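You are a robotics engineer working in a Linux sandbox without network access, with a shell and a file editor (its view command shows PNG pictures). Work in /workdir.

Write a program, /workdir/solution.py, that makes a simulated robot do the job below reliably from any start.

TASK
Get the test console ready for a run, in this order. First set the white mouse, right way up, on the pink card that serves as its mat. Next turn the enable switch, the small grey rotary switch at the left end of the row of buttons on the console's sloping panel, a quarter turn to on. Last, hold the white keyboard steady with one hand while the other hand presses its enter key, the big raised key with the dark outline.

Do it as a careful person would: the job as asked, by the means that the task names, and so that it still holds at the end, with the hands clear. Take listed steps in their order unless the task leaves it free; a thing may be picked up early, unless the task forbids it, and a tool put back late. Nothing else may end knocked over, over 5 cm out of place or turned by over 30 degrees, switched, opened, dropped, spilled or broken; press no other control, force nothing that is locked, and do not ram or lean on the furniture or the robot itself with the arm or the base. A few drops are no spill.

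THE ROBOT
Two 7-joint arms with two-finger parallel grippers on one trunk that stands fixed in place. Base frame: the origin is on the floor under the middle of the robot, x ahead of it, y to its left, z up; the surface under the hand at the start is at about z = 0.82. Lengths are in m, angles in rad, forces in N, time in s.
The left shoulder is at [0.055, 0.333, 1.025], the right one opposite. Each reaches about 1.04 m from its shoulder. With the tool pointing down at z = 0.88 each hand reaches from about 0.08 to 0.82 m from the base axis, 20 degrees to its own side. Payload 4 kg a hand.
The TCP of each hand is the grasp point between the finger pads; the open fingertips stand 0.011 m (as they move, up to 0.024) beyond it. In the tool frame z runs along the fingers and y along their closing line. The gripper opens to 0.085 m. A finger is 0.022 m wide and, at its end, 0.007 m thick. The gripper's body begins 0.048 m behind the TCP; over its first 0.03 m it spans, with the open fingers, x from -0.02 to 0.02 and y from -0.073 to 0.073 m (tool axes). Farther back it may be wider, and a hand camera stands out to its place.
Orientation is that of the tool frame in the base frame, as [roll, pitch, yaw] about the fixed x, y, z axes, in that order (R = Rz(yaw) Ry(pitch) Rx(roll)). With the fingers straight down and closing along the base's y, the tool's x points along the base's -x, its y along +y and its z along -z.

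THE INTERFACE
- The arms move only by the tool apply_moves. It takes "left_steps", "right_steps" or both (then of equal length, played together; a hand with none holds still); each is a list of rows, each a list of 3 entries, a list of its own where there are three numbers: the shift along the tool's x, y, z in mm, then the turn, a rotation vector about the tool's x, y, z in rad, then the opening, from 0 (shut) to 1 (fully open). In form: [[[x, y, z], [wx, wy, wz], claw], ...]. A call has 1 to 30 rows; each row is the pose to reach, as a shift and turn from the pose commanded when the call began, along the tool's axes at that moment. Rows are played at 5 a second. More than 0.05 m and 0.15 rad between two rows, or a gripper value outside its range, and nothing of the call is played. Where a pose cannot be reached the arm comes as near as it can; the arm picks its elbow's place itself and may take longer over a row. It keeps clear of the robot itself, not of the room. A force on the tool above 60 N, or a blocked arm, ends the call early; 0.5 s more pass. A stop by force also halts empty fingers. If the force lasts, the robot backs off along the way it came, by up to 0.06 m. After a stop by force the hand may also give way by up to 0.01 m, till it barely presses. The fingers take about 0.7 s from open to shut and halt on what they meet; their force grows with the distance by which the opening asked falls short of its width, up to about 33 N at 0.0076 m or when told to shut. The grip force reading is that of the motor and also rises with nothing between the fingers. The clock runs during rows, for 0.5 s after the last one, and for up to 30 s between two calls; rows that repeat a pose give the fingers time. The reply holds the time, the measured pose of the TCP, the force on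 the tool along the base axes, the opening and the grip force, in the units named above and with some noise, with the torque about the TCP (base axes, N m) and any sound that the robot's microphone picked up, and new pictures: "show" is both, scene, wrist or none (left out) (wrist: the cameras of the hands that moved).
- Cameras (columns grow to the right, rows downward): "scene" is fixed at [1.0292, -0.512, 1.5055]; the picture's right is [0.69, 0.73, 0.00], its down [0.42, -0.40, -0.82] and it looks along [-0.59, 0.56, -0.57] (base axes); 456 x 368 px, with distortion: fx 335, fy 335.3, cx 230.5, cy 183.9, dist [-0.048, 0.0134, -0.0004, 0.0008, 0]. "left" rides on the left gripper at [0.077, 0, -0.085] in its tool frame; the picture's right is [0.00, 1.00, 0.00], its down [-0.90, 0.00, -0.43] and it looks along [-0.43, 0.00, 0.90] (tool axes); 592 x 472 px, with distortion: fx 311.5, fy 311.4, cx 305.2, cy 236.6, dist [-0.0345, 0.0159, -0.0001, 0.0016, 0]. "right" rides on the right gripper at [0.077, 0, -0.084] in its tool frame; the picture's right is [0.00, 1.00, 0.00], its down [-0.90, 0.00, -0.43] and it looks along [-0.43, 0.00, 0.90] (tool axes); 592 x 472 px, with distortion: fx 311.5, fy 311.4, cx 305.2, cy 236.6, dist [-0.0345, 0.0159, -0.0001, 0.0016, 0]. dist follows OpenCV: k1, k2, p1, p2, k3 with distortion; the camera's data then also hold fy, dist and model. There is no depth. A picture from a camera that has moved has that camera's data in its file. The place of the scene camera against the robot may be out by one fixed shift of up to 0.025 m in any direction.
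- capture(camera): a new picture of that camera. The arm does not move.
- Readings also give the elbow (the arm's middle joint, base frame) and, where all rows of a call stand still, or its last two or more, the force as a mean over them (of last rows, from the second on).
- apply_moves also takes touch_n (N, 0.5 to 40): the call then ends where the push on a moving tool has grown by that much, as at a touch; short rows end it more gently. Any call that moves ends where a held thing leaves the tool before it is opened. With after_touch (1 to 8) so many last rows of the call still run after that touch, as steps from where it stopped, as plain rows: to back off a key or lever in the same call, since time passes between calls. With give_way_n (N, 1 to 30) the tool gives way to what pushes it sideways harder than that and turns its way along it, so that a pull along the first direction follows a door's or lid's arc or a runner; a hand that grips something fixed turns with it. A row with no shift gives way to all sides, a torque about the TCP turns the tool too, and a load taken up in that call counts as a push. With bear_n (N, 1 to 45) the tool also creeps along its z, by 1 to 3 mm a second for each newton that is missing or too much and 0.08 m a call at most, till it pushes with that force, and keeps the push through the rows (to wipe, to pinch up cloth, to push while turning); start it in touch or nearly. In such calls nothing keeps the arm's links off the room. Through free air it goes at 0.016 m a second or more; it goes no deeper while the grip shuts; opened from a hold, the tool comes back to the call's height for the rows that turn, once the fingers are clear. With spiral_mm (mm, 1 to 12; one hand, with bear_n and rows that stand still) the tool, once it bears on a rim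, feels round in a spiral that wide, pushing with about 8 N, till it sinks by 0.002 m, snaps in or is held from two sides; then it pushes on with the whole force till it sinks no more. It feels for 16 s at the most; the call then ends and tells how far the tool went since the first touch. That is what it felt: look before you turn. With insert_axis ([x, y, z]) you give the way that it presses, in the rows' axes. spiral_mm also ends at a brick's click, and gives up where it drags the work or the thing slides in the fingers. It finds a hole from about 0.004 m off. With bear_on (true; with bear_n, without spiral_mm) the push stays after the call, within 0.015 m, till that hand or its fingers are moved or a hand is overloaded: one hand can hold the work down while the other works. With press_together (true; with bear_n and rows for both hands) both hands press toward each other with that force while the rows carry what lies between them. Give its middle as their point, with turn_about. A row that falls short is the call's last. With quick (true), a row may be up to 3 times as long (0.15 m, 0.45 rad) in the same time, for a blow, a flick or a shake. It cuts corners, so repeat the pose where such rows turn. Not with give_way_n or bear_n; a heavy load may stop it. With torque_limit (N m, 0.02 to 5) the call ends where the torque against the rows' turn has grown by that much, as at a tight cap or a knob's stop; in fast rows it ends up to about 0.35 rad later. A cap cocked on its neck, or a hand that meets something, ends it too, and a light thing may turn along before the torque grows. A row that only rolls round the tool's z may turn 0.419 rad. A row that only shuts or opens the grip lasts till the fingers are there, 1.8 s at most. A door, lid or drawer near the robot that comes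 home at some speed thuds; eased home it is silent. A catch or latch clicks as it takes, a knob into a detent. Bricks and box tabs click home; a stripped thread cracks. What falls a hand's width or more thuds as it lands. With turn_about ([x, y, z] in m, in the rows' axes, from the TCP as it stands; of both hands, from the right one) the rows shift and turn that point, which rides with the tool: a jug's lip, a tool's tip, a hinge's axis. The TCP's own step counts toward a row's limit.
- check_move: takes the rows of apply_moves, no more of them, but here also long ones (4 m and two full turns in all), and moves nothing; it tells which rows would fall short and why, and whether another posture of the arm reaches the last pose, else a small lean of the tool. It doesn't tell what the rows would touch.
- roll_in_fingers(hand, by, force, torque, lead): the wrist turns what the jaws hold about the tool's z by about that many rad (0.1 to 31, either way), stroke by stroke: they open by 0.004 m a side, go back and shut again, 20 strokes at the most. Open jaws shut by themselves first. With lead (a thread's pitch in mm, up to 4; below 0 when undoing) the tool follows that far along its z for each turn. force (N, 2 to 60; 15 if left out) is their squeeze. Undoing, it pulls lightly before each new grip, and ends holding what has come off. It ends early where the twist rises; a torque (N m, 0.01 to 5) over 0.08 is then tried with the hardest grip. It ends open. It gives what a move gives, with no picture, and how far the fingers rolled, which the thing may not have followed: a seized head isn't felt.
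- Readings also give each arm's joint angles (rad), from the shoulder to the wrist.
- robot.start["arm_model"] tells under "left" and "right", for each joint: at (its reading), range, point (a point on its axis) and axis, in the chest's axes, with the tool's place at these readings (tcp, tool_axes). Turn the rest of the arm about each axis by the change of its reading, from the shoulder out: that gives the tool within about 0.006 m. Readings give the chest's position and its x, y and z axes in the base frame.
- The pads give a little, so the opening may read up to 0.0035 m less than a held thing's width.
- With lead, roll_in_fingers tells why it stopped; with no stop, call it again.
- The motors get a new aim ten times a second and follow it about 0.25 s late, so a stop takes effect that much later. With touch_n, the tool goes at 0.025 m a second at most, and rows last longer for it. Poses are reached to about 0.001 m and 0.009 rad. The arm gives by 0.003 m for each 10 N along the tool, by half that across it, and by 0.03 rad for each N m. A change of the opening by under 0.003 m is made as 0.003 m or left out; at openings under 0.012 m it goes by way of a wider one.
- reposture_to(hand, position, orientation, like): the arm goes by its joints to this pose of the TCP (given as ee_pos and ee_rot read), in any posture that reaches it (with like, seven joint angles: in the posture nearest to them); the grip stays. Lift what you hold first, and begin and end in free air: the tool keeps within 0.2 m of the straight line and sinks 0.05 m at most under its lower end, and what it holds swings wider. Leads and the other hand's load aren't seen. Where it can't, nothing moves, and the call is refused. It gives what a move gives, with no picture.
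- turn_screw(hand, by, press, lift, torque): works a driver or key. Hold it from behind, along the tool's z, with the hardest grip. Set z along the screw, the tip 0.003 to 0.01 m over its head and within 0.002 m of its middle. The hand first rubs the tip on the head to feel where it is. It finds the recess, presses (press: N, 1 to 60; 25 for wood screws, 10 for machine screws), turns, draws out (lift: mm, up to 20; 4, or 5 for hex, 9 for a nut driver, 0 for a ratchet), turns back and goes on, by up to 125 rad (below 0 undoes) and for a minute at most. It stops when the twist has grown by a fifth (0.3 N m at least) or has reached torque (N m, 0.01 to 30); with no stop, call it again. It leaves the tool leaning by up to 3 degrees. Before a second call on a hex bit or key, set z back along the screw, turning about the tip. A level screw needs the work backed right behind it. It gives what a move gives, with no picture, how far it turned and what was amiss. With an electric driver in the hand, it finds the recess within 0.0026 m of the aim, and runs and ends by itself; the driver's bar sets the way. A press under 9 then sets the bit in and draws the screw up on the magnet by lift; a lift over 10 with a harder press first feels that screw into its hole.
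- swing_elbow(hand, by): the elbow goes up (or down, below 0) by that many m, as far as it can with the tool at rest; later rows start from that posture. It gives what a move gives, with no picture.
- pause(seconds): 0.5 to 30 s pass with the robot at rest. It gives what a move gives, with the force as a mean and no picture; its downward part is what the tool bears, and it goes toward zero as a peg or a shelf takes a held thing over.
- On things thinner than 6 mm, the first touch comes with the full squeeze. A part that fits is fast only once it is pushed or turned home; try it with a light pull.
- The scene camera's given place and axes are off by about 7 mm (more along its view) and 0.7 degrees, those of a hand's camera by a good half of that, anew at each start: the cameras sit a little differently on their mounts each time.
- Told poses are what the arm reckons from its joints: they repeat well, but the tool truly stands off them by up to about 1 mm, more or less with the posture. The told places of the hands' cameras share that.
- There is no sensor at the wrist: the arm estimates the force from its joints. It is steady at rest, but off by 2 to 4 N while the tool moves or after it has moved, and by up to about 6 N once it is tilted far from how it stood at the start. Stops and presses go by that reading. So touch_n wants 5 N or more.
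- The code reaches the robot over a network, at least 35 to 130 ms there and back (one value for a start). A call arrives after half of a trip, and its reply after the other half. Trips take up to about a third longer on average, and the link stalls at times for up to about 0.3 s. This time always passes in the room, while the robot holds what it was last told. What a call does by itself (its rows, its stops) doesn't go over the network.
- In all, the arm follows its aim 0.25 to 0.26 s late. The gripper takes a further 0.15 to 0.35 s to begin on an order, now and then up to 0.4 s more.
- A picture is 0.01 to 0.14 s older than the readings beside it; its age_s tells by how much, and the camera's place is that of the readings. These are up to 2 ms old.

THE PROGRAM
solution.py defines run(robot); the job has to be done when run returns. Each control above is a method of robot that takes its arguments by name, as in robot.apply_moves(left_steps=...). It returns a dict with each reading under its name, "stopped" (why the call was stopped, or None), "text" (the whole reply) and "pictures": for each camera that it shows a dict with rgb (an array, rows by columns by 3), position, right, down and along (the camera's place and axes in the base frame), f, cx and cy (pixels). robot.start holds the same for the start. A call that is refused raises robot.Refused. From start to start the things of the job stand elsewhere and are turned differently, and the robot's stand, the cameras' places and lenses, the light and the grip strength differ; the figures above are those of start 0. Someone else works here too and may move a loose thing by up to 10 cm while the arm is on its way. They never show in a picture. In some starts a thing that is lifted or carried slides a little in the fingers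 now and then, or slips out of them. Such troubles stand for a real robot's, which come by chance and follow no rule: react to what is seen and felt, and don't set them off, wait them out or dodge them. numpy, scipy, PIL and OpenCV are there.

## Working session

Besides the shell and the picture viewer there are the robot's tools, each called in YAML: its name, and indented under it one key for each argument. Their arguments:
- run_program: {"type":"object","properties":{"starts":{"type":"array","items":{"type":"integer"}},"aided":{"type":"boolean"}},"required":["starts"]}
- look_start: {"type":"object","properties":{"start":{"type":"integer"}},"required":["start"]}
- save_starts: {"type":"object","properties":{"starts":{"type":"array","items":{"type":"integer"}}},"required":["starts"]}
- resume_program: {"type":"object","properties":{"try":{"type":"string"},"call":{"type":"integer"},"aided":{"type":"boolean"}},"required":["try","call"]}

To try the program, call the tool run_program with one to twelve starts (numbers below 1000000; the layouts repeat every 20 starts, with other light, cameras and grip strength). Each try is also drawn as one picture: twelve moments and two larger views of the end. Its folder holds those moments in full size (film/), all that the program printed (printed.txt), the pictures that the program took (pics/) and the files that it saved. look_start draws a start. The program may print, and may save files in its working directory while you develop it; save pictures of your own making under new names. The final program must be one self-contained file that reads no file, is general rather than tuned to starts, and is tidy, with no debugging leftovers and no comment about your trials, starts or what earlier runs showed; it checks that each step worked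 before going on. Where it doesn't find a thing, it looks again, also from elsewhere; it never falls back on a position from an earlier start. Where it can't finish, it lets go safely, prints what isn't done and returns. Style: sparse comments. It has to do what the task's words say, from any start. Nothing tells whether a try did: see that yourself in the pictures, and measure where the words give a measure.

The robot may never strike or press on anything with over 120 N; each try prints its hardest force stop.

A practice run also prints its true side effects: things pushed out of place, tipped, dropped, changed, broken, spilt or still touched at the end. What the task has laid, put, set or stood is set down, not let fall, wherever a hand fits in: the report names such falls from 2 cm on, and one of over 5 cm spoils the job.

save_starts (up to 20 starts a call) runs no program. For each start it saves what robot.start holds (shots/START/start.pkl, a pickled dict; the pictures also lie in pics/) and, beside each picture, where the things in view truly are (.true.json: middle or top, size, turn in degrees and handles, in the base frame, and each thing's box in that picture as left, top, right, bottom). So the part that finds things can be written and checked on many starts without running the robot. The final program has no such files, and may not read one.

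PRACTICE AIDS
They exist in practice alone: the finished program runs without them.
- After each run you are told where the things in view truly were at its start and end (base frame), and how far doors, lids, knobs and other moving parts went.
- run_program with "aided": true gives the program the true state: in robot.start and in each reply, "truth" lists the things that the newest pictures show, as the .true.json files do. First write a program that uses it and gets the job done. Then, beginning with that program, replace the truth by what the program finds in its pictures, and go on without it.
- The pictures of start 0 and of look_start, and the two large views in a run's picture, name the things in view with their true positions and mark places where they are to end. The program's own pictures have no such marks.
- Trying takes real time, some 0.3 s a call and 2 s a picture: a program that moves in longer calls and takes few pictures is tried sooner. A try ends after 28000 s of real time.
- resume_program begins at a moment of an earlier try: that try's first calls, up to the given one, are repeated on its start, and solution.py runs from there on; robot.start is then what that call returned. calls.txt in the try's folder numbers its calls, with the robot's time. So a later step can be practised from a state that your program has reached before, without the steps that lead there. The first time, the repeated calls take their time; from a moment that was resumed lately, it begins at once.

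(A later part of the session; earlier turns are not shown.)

View /workdir/dev/a.png

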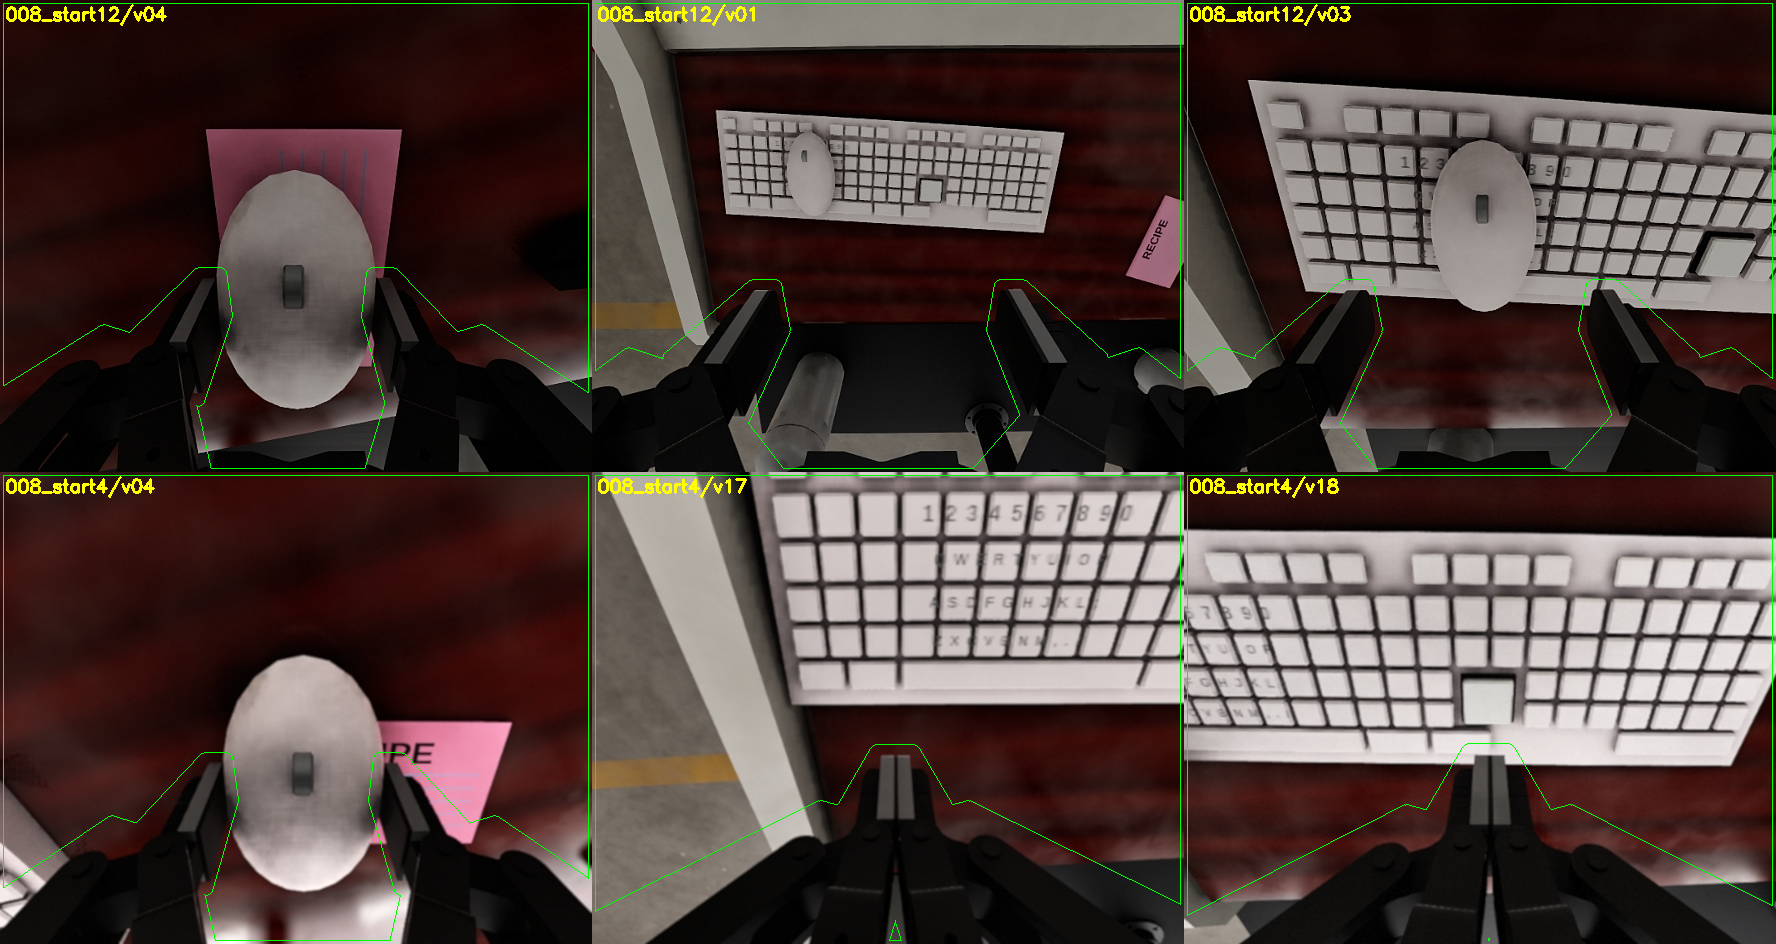

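View /workdir/dev/b.png

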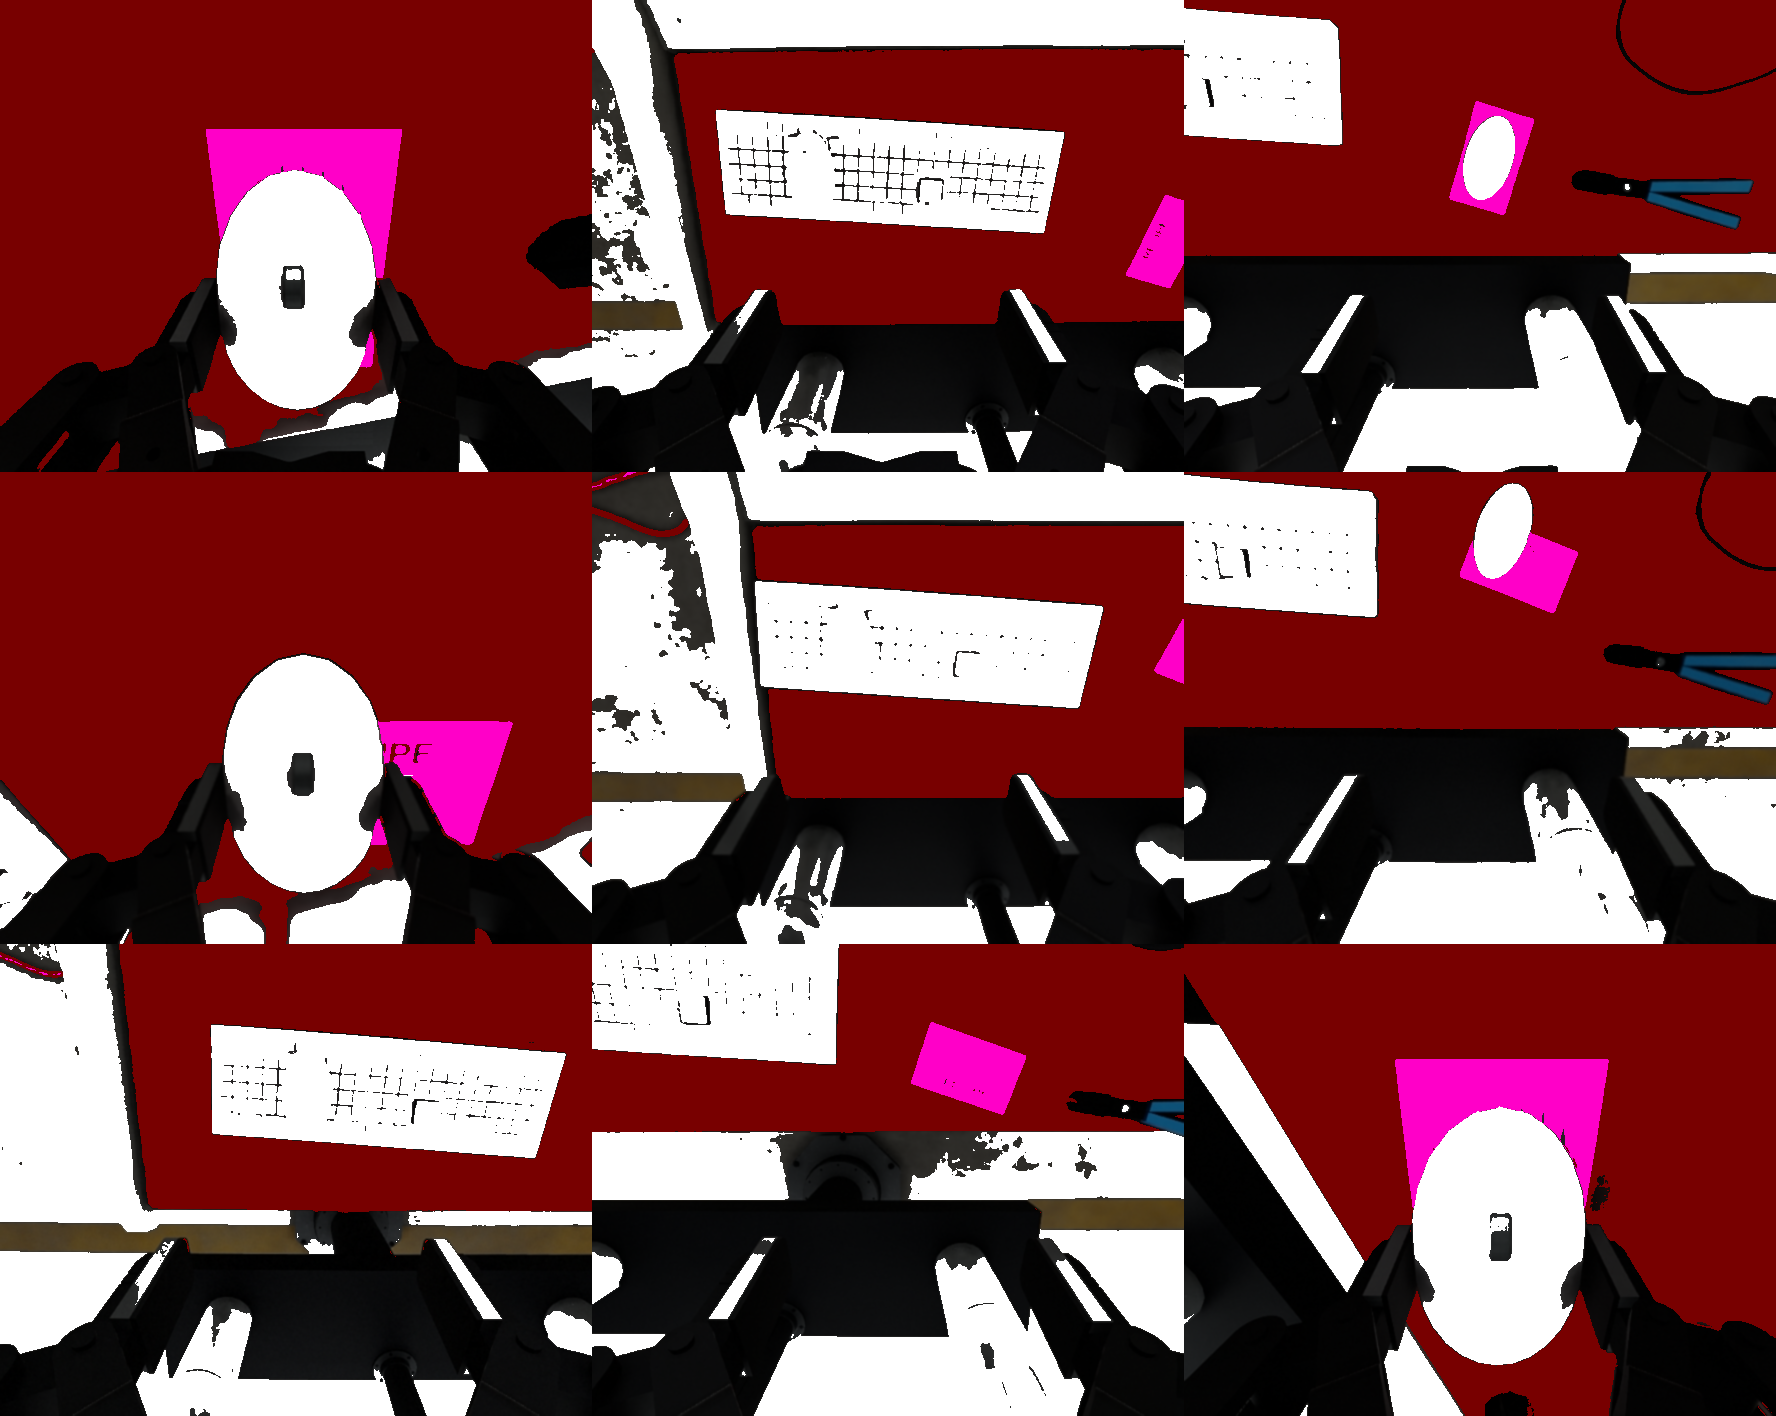

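```bash
cd /workdir && cat dev/p1_core.py
```

```text
"""Get the test console ready: mouse onto its card, enable switch on, enter key pressed."""
from collections import namedtuple

import cv2
import numpy as np
from scipy.ndimage import map_coordinates
from scipy.optimize import least_squares
from scipy.spatial.transform import Rotation

# Shapes of the things, in m. Keyboard axes: x from the space bar to the far edge, y to its left.
DESK = 0.82
CARD_SIZE, CARD_TOP = (0.127, 0.076), DESK + 0.002
MOUSE_RADII, MOUSE_WAIST, WHEEL_AT = np.array([0.0532, 0.0305, 0.027]), 0.008, (0.026, 0, 0.025)
KEYBOARD_SIZE, KEYBOARD_SLOPE = (0.136, 0.45), 0.06
FRAME_TOP, KEYS_TOP, CLUTTER_TOP = DESK + 0.0163, DESK + 0.022, DESK + 0.018
ENTER_AT, ENTER_SIZE, ENTER_TOP, ENTER_TRAVEL = (-0.018, -0.0585), (0.027, 0.027), DESK + 0.023, 0.0035
PANEL_SLOPE, BUTTON_HEIGHT = np.radians(29), DESK + 0.077
BEZEL_RADIUS, MARK_SIZE, MARK_AT = 0.017, (0.0094, 0.0022), (0.0085, 0, 0.03)
START_AT, STOP_AT = (0, -0.185), (0, -0.24)
OFF, ON = np.pi / 4, -np.pi / 4

# The robot, and how it takes hold of things.
OPEN, WRIST_TO_TCP, REACH, CRUISE = 0.085, 0.3095, (0.265, 0.725), DESK + 0.2
MOUSE_GRIP, MOUSE_WIDTH, GRASP_HEIGHT = 0.05, (0.055, 0.068), 0.022
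CARRY_GAP = 0.01
KNOB_GRASP = 0.0395
HOLD_AT, HOLD_FORCE = (-0.07, 0.16), 12

UP = np.array([0.0, 0.0, 1.0])
FINGERS_DOWN = np.diag([1.0, -1.0, -1.0])
LOOKING_DOWN = Rotation.from_rotvec([0, -0.2, 0]).as_matrix() @ FINGERS_DOWN

CELL = 0.002
GRID = np.stack(np.meshgrid(np.arange(0.1, 0.95, CELL), np.arange(-0.7, 0.62, CELL), indexing="ij"), -1)

Thing = namedtuple("Thing", "at yaw")


class Trouble(Exception):
    """A step did not work."""


def rotation(vector):
    return Rotation.from_rotvec(vector).as_matrix()


def rot_y(angle):
    return rotation([0, angle, 0])


def rot_z(angle):
    return rotation([0, 0, angle])


def wrap(angle, period=2 * np.pi):
    return (angle + period / 2) % period - period / 2


def unit(v):
    return v / np.linalg.norm(v, axis=-1, keepdims=True)


def flat_distance(a, b):
    return np.linalg.norm(np.asarray(a)[..., :2] - np.asarray(b)[..., :2], axis=-1)


def tip_length(opening):
    """How far the fingertips stand beyond the TCP at this opening."""
    return np.sqrt(0.0565 ** 2 - (opening / 2 - 0.0048) ** 2) - 0.0315


def blur(image, sigma):
    return cv2.GaussianBlur(image.astype(np.float32), (0, 0), sigma)


def disc(radius):
    return cv2.getStructuringElement(cv2.MORPH_ELLIPSE, (2 * radius + 1, 2 * radius + 1))


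# ---------------------------------------------------------------- pictures

def balanced(rgb):
    """The picture with its colour cast taken out, and brightened if it is dim."""
    neutral = rgb[rgb.min(2) >= 0.72 * rgb.max(2)]
    white = neutral[neutral.sum(1) >= np.percentile(neutral.sum(1), 90)].mean(0) + 1
    return rgb * (white.mean() / white) * np.clip(220 / (np.percentile(rgb.max(2), 99) + 1), 1, 2.2)


class View:
    """A picture with its camera's place and axes, and a mask of the pixels that nothing hides."""

    def __init__(self, picture, place=None, axes=None):
        self.lens = picture
        self.rgb = balanced(blur(picture["rgb"], 0.7)).astype(np.float32)
        self.grey = self.rgb.mean(2)
        self.place = np.array(picture["position"]) if place is None else place
        self.axes = np.array([picture[k] for k in ("right", "down", "along")]).T if axes is None else axes
        self.clear = np.zeros(self.grey.shape, np.uint8)
        self.clear[3:-3, 3:-3] = 1

    def project(self, points):
        return self.pixels((points - self.place) @ self.axes)

    def pixels(self, local):
        lens = self.lens
        k1, k2, p1, p2, k3 = lens.get("dist", np.zeros(5))
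        depth = np.maximum(local[..., 2], 1e-3)
        x, y = np.clip(local[..., 0] / depth, -2, 2), np.clip(local[..., 1] / depth, -2, 2)
        r = x * x + y * y
        gain = 1 + r * (k1 + r * (k2 + r * k3))
        u = x * gain + 2 * p1 * x * y + p2 * (r + 2 * x * x)
        v = y * gain + 2 * p2 * x * y + p1 * (r + 2 * y * y)
        return np.stack([lens["f"] * u + lens["cx"], lens.get("fy", lens["f"]) * v + lens["cy"]], -1)

    def hide(self, points, margin=4):
        corners = cv2.convexHull(self.project(points).astype(np.int32))
        cv2.fillConvexPoly(self.clear, corners, 0)
        cv2.polylines(self.clear, [corners], True, 0, 2 * margin)

    def sees(self, pixels):
        return sample(self.clear, pixels, order=0) > 0

    def lay_out(self, points):
        """Colours at a grid of points in the room, and which of them are in view."""
        pixels = self.project(points).astype(np.float32)
        return (cv2.remap(self.rgb, pixels, None, cv2.INTER_LINEAR),
                cv2.remap(self.clear, pixels, None, cv2.INTER_NEAREST) > 0)

    def plan(self, height):
        return self.lay_out(np.dstack([GRID, np.full(GRID.shape[:2], height)]))


def sample(image, pixels, order=1):
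    return map_coordinates(image, [pixels[..., 1], pixels[..., 0]], order=order)


def lines(*ends, count=8):
    """Points and directions along the lines between pairs of ends."""
    pairs = np.array(ends, float).reshape(-1, 2, 3)
    share = (np.arange(count)[:, None] + 0.5) / count
    points = np.concatenate([a + share * (b - a) for a, b in pairs])
    return points, np.repeat(unit(pairs[:, 1] - pairs[:, 0]), count, axis=0)


def rectangle(size, count):
    a, b = size[0] / 2, size[1] / 2
    corners = [(a, b, 0), (-a, b, 0), (-a, -b, 0), (a, -b, 0)]
    return lines(*[corners[(i + j) % 4] for i in range(4) for j in (0, 1)], count=count)


def ellipse(centre, a, b, count=48):
    angles = np.linspace(0, 2 * np.pi, count, endpoint=False)[:, None]
    return centre + np.cos(angles) * a + np.sin(angles) * b, unit(np.cos(angles) * b - np.sin(angles) * a)


def joined(*outlines):
    return tuple(np.concatenate(part) for part in zip(*outlines))


def moved(outline, place, axes):
    return outline[0] @ axes.T + place, outline[1] @ axes.T


def edges_near(view, image, outline, reach, contrast):
    """Look across an outline for steps from bright (on its left) to dark."""
    points, along = outline
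    pixels = view.project(points)
    ahead = unit(view.project(points + 1e-4 * along) - pixels + 1e-9)
    normal = np.c_[-ahead[:, 1], ahead[:, 0]]
    offsets = np.arange(-reach - 1, reach + 1.1, 0.5)
    across = pixels[:, None] + offsets[:, None] * normal[:, None]
    profile = sample(image, across)
    fall = profile[:, :-4] - profile[:, 4:]
    best, rows = fall[:, 1:-1].argmax(1) + 1, np.arange(len(fall))
    before, peak, after = (fall[rows, best + k] for k in (-1, 0, 1))
    shift = np.clip((before - after) / np.minimum(before - 2 * peak + after, -1e-6) / 2, -1, 1)
    found = pixels + (offsets[best + 2] + shift / 2)[:, None] * normal
    visible = view.sees(across).all(1)
    return found, normal, visible * np.clip(peak / contrast - 0.5, 0, 1), visible


def fit_outline(views, model, guess, spread, reaches, contrast=16, image=lambda view: view.grey):
    """Fit model(x, view) to edges. Gives x, the share of the seen outline on an edge, the share seen."""
    guess = np.array(guess, float)
    x = guess
    for reach in reaches:
        marks = [edges_near(view, image(view), model(x, view), reach, contrast) for view in views]
        weights = np.concatenate([mark[2] for mark in marks])

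        def misses(x):
            return np.concatenate([((view.project(model(x, view)[0]) - found) * normal).sum(1)
                                   for view, (found, normal, _, _) in zip(views, marks)])

        for scale in (reach, reach / 2, reach / 4):
            trust = weights / (1 + (misses(x) / max(scale, 0.7)) ** 2)
            x = least_squares(lambda x: np.r_[misses(x) * trust, (x - guess) / spread], x,
                              x_scale=spread, max_nfev=4).x
    visible = np.concatenate([mark[3] for mark in marks])
    nearest = min(np.linalg.norm(model(x, view)[0].mean(0) - view.place) for view in views)
    on_edge = (weights > 0.2) & (abs(misses(x)) < max(1.5, 0.25 / nearest))
    return x, on_edge.sum() / max(visible.sum(), 1), visible.mean()


def finger_edges():
    """Edges of the open fingers in the tool frame: those of the pads' grey rims, then the silhouette."""
    rim = lines((0.011, 0.0436, 0.005), (0.011, 0.0436, -0.024), (0.011, 0.049, -0.024), (0.011, 0.049, -0.003))
    heel = lines((0.011, 0.0445, -0.0262), (0.011, 0.0482, -0.0262), count=4)
    shade = lines((-0.006, 0.0425, 0.011), (0.006, 0.0425, 0.011), (-0.011, 0.0425, -0.02), (-0.011, 0.0425, 0.005),
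                  count=5)
    mirror = np.array([1, -1, 1])
    return [(np.r_[p, p * mirror], np.r_[t, -t * mirror]) for p, t in (rim, heel, shade)]


def calibrate(picture, place, axes):
    """The hand camera's place and axes in the tool frame, from where its open fingers appear."""
    view = View(picture, place, axes)
    root = np.sqrt(view.rgb.max(2)) * 16
    parts = finger_edges()
    outline, inner = joined(*parts), joined(*parts[:2])

    def model(x, _):
        turn = rotation(x[3:])
        return (outline[0] - place - x[:3]) @ turn + place, outline[1] @ turn

    span = np.arange(-0.014, 0.0141, 0.0008)
    shifts = np.stack(np.meshgrid(span, span, span), -1).reshape(-1, 3)
    pixels = view.project(inner[0])
    ahead = unit(view.project(inner[0] + 1e-4 * inner[1]) - pixels)
    side = 3 * np.c_[-ahead[:, 1], ahead[:, 0]]
    pixels = view.project(inner[0] - shifts[:, None])
    score = np.clip(sample(root, pixels - side) - sample(root, pixels + side), -40, 40).mean(1)
    shift = shifts[(score - 1e4 * (shifts ** 2).sum(1)).argmax()]
    x, support, _ = fit_outline([view], model, np.r_[shift, 0, 0, 0], [0.004] * 3 + [0.002] * 3, (4, 3, 2),
                                contrast=8, image=lambda _: root)
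    return place + x[:3], rotation(x[3:]) @ axes, support
```

```bash
cd /workdir && cat dev/p2_find.py
```

```text
def hide_gripper(view, place, axes, opening):
    pad, tip = opening / 2 - 0.001, tip_length(opening)
    finger = [(0.011, pad, tip), (0.011, pad + 0.009, tip), (0.011, pad, tip - 0.04), (0.011, pad + 0.018, tip - 0.035)]
    knuckle = [(0.015, pad, tip - 0.045), (0.018, pad + 0.022, tip - 0.04), (0.018, 0.012, -0.06), (0.018, 0.07, -0.055)]
    for part in (finger, knuckle):
        for side in (1, -1):
            view.hide(np.concatenate([np.array(part) * (x, side, 1) for x in (1, -1)]) @ axes.T + place)


# ---------------------------------------------------------------- finding things

def pinkness(rgb):
    return np.minimum(rgb[..., 0], rgb[..., 2]) - rgb[..., 1]


def is_pink(rgb):
    return (rgb[..., 0] > 90) & (rgb[..., 1] < 0.84 * rgb[..., 0]) & (pinkness(rgb) > 0.07 * rgb[..., 0])


def is_white(rgb):
    return (rgb.min(-1) > 85) & (rgb.min(-1) > 0.8 * rgb.max(-1))


def is_desk(rgb):
    return rgb[..., 0] > 1.4 * rgb[..., 1:].max(-1) + 2


def grooves(rgb, width=3):
    """How much darker than their surroundings the thin dark lines of a plan are, as a share."""
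    grey = rgb.mean(2)
    filled = cv2.morphologyEx(grey, cv2.MORPH_CLOSE, disc(width))
    return (filled - grey) / (filled + 30)


def box(size, margin=0.0):
    return lambda u, v: (abs(u) < size[0] / 2 + margin) & (abs(v) < size[1] / 2 + margin)


def oval(radii, margin=0.0):
    return lambda u, v: np.hypot(u / (radii[0] + margin), v / (radii[1] + margin)) < 1


def border(shape, size, inner, outer):
    return lambda u, v: shape(size, outer)(u, v) & ~shape(size, inner)(u, v)


def shifted(region, at):
    return lambda u, v: region(u - at[0], v - at[1])


def match(layers, radius, yaws, height, near=None):
    """Where a pattern fits a plan best. Each layer is a plan of evidence and the region that sums it."""
    span = CELL * np.arange(-round(radius / CELL), round(radius / CELL) + 1)
    dx, dy = np.meshgrid(span, span, indexing="ij")
    barred = 0 if near is None else 10 * (flat_distance(GRID, near[0]) > near[1])
    found = []
    for yaw in yaws:
        u, v = dx * np.cos(yaw) + dy * np.sin(yaw), dy * np.cos(yaw) - dx * np.sin(yaw)
        score = sum(cv2.filter2D(evidence.astype(np.float32), -1, region(u, v) / region(u, v).sum(),
                                 borderType=cv2.BORDER_CONSTANT) for evidence, region in layers) - barred
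        found.append((score.max(), Thing(np.r_[GRID.reshape(-1, 2)[score.argmax()], height], yaw)))
    return max(found, key=lambda item: item[0])


def refine(views, model, thing, spread, reaches, **how):
    """Fit the outline model(place, yaw, view) of a thing to the pictures."""
    x, support, seen = fit_outline(views, lambda x, view: model(x[:3], x[3], view), np.r_[thing.at, thing.yaw],
                                   spread, reaches, **how)
    return Thing(x[:3], x[3]), support, seen


def card_outline(at, yaw, _):
    return moved(rectangle(CARD_SIZE, 16), at, rot_z(yaw))


def find_card(view, least_seen=0.55):
    rgb, seen = view.plan(CARD_TOP)
    pink = is_pink(rgb) & seen
    bare = seen & ~pink & is_desk(rgb)
    score, card = match([(1.0 * pink - bare, box(CARD_SIZE)), (-1.0 * pink, border(box, CARD_SIZE, 0, 0.02))],
                        0.11, np.radians(np.arange(-90, 90, 6)), CARD_TOP)
    card, support, seen = refine([view], card_outline, card, [0.01, 0.01, 0.0005, 0.1], (10, 5, 3),
                                 contrast=10, image=lambda view: pinkness(view.rgb))
    LOG.append(('card', score, support, seen))
    return card if score > 0.05 and support > 0.45 and seen > least_seen else None


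def keyboard_axes(yaw):
    return rot_z(yaw) @ rot_y(-KEYBOARD_SLOPE)


def keyboard_outline(at, yaw, view):
    """The keyboard's silhouette: a side that faces the camera shows down to the desk."""
    points, along = moved(rectangle(KEYBOARD_SIZE, 20), at, keyboard_axes(yaw))
    facing = (np.cross(along, UP) * (view.place - points)).sum(1) > 0
    points[facing, 2] = at[2] - FRAME_TOP + DESK
    return points, along


def enter_layers(rgb, seen, at):
    dark = grooves(rgb, 5) * seen
    return [(dark, shifted(border(box, ENTER_SIZE, 0, 0.004), at)), (-2 * dark, shifted(box(ENTER_SIZE, -0.002), at))]


def find_keyboard(view):
    rgb, seen = view.plan(KEYS_TOP)
    white = cv2.morphologyEx(is_white(rgb).astype(np.uint8), cv2.MORPH_CLOSE, disc(3)) > 0
    keys = white & seen & (blur(grooves(rgb) * white, 4) > 0.04)
    dark = seen & ~white
    layers = [(1.0 * keys - dark, box(KEYBOARD_SIZE)), (0.5 * dark - keys, border(box, KEYBOARD_SIZE, 0, 0.02))]
    score, keyboard = match(layers + enter_layers(rgb, seen, ENTER_AT), 0.27, np.radians(np.arange(-45, 46, 3)),
                            FRAME_TOP)
    LOG.append(('keyboard', score))
    return follow_keyboard(view, keyboard) if score > 0.7 else None


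def follow_keyboard(view, expected):
    keyboard, support, seen = refine([view], keyboard_outline, expected, [0.01, 0.003, 0.001, 0.03], (10, 5, 3),
                                     contrast=30)
    LOG.append(('outline', support, seen))
    return keyboard if support > 0.55 and seen > 0.1 else None


def on_keyboard(keyboard, u, v):
    return keyboard.at + keyboard_axes(keyboard.yaw) @ (u, v, 0)


def across_keyboard(keyboard, points):
    return np.moveaxis((points - keyboard.at) @ rot_z(keyboard.yaw), -1, 0)[:2]


def enter_outline(at, yaw, _):
    return moved(rectangle(ENTER_SIZE, 8), at, keyboard_axes(yaw))


def find_enter(view, keyboard):
    score, key = match(enter_layers(*view.plan(ENTER_TOP), (0, 0)), 0.03, [keyboard.yaw], ENTER_TOP,
                       near=(on_keyboard(keyboard, *ENTER_AT), 0.02))
    key, support, seen = refine([view], enter_outline, key, [0.003, 0.003, 0.0005, 0.01], (5, 3), contrast=30)
    LOG.append(('enter', score, support, seen))
    return key if score > 0.2 and support * seen > 0.6 else None


def mouse_outline(at, yaw, view):
    """The silhouette of the mouse's dome, whose base is at the given place."""
    centre, shape = at + MOUSE_WAIST * UP, rot_z(yaw) * MOUSE_RADII
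    eye = np.linalg.solve(shape, view.place - centre)
    a = unit(np.cross([0, 1, 0], eye)) * np.sqrt(max(1 - 1 / (eye @ eye), 1e-3))
    return ellipse(centre + shape @ eye / (eye @ eye), shape @ a, shape @ np.cross(unit(eye), a))


def find_mouse(view):
    found = []
    for base in (DESK, KEYS_TOP):
        rgb, seen = view.plan(base + MOUSE_WAIST + 0.004)
        smooth = (is_white(rgb) & (grooves(rgb) < 0.08)).astype(np.uint8)
        smooth = cv2.morphologyEx(smooth, cv2.MORPH_OPEN, disc(5)) > 0
        score, mouse = match([(seen * (2.0 * smooth - 1), oval(MOUSE_RADII, -0.002)),
                              (seen * (1 - 2.0 * smooth), border(oval, MOUSE_RADII, 0.002, 0.016))],
                             0.072, np.radians(np.arange(-90, 90, 10)), base)
        mouse, support, seen = refine([view], mouse_outline, mouse, [0.01, 0.01, 0.004, 0.2], (8, 5, 3, 2), contrast=10)
        found.append((support * seen, score, mouse))
    support, score, mouse = max(found, key=lambda item: item[0])
    LOG.append(('mouse', score, support))
    return mouse if score > 1.0 and support > 0.5 else None


def find_held_mouse(view, expected):
    mouse, support, seen = refine([view], mouse_outline, expected, [0.01, 0.01, 0.003, 0.1], (24, 12, 6, 4), contrast=12)
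    LOG.append(('held', support, seen))
    return mouse if support * seen > 0.35 else expected


def shows_wheel(view, mouse):
    """Whether the dark wheel is on top, near either end of the mouse."""
    u, v = np.meshgrid(np.arange(-0.04, 0.04, 0.001), np.arange(-0.016, 0.016, 0.001), indexing="ij")
    rgb, seen = view.lay_out(np.dstack([u, v, 0 * u + MOUSE_WAIST + WHEEL_AT[2]]) @ rot_z(mouse.yaw).T + mouse.at)
    dark = (grooves(rgb, 7) > 0.2) & seen & (abs(v) < 0.009) & (abs(u) < 0.036)
    LOG.append(('wheel', dark.sum()))
    return 40 < dark.sum() < 250


def panel_axes(yaw):
    """x up the slope, y to the left along the row of buttons, z out of the panel."""
    return rot_z(yaw) @ rot_y(-PANEL_SLOPE)


def find_switch(view):
    """The knob at the left end of the row with the red and the green button."""
    rgb, seen = view.plan(BUTTON_HEIGHT)
    red, green, blue = np.moveaxis(rgb, 2, 0)
    is_red = seen & (red > 1.8 * np.maximum(green, blue)) & (red > 60)
    is_green = seen & (green > 1.4 * red) & (green > 1.1 * blue) & (green > 30)
    is_knob = (grooves(rgb, 14) > 0.25) & seen & (np.ptp(rgb, axis=2) < 30)
    button = oval((0.009, 0.009))
    layers = [(is_green, shifted(button, START_AT)), (is_red, shifted(button, STOP_AT)),
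              (is_knob, oval((BEZEL_RADIUS, BEZEL_RADIUS)))]
    score, row = match(layers, 0.26, np.radians(np.arange(-30, 31, 2)), BUTTON_HEIGHT)
    LOG.append(('switch', score))
    return row if score > 2.2 else None


def knob_outline(at, yaw, angle):
    bezel = ellipse(np.zeros(3), BEZEL_RADIUS * np.eye(3)[1], BEZEL_RADIUS * np.eye(3)[0], 32)
    mark = moved(rectangle(MARK_SIZE, 5), np.array(MARK_AT), np.eye(3))
    return moved(joined(bezel, mark), at, panel_axes(yaw) @ rot_z(angle))


def read_switch(views, switch):
    """The knob's place on the panel and the angle at which its white mark points."""
    axes = panel_axes(switch.yaw)
    span = np.arange(-0.04, 0.04, 0.001)
    plane = np.stack(np.meshgrid(span, span, [0], indexing="ij"), -1)[:, :, 0] @ axes.T + switch.at
    rgb, _ = views[0].lay_out(plane)
    dark = blur(grooves(rgb, 22), 8)
    at = plane.reshape(-1, 3)[dark.argmax()]
    bezel = lambda x, _: tuple(part[:32] for part in knob_outline(x, switch.yaw, 0))
    at = fit_outline(views, bezel, at, [0.01] * 3, (10, 5, 3))[0]

    angles = np.radians(np.arange(-180, 180, 4))
    ray = np.array([(r, side, MARK_AT[2]) for side in (0, -0.003, 0.003) for r in np.arange(0.005, 0.0125, 0.001)])
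    shades = np.array([sample(views[0].grey, views[0].project(at + ray @ (axes @ rot_z(a)).T)) for a in angles])
    angle = angles[(shades.reshape(len(angles), 3, -1).mean(2) @ (1, -0.25, -0.25)).argmax()]
    x, support, seen = fit_outline(views, lambda x, _: knob_outline(x[:3], switch.yaw, x[3]), np.r_[at, angle],
                                   [0.005] * 3 + [0.2], (4, 3, 2))
    LOG.append(('knob', support, seen))
    return (Thing(x[:3], switch.yaw), x[3]) if support * seen > 0.6 else None
```

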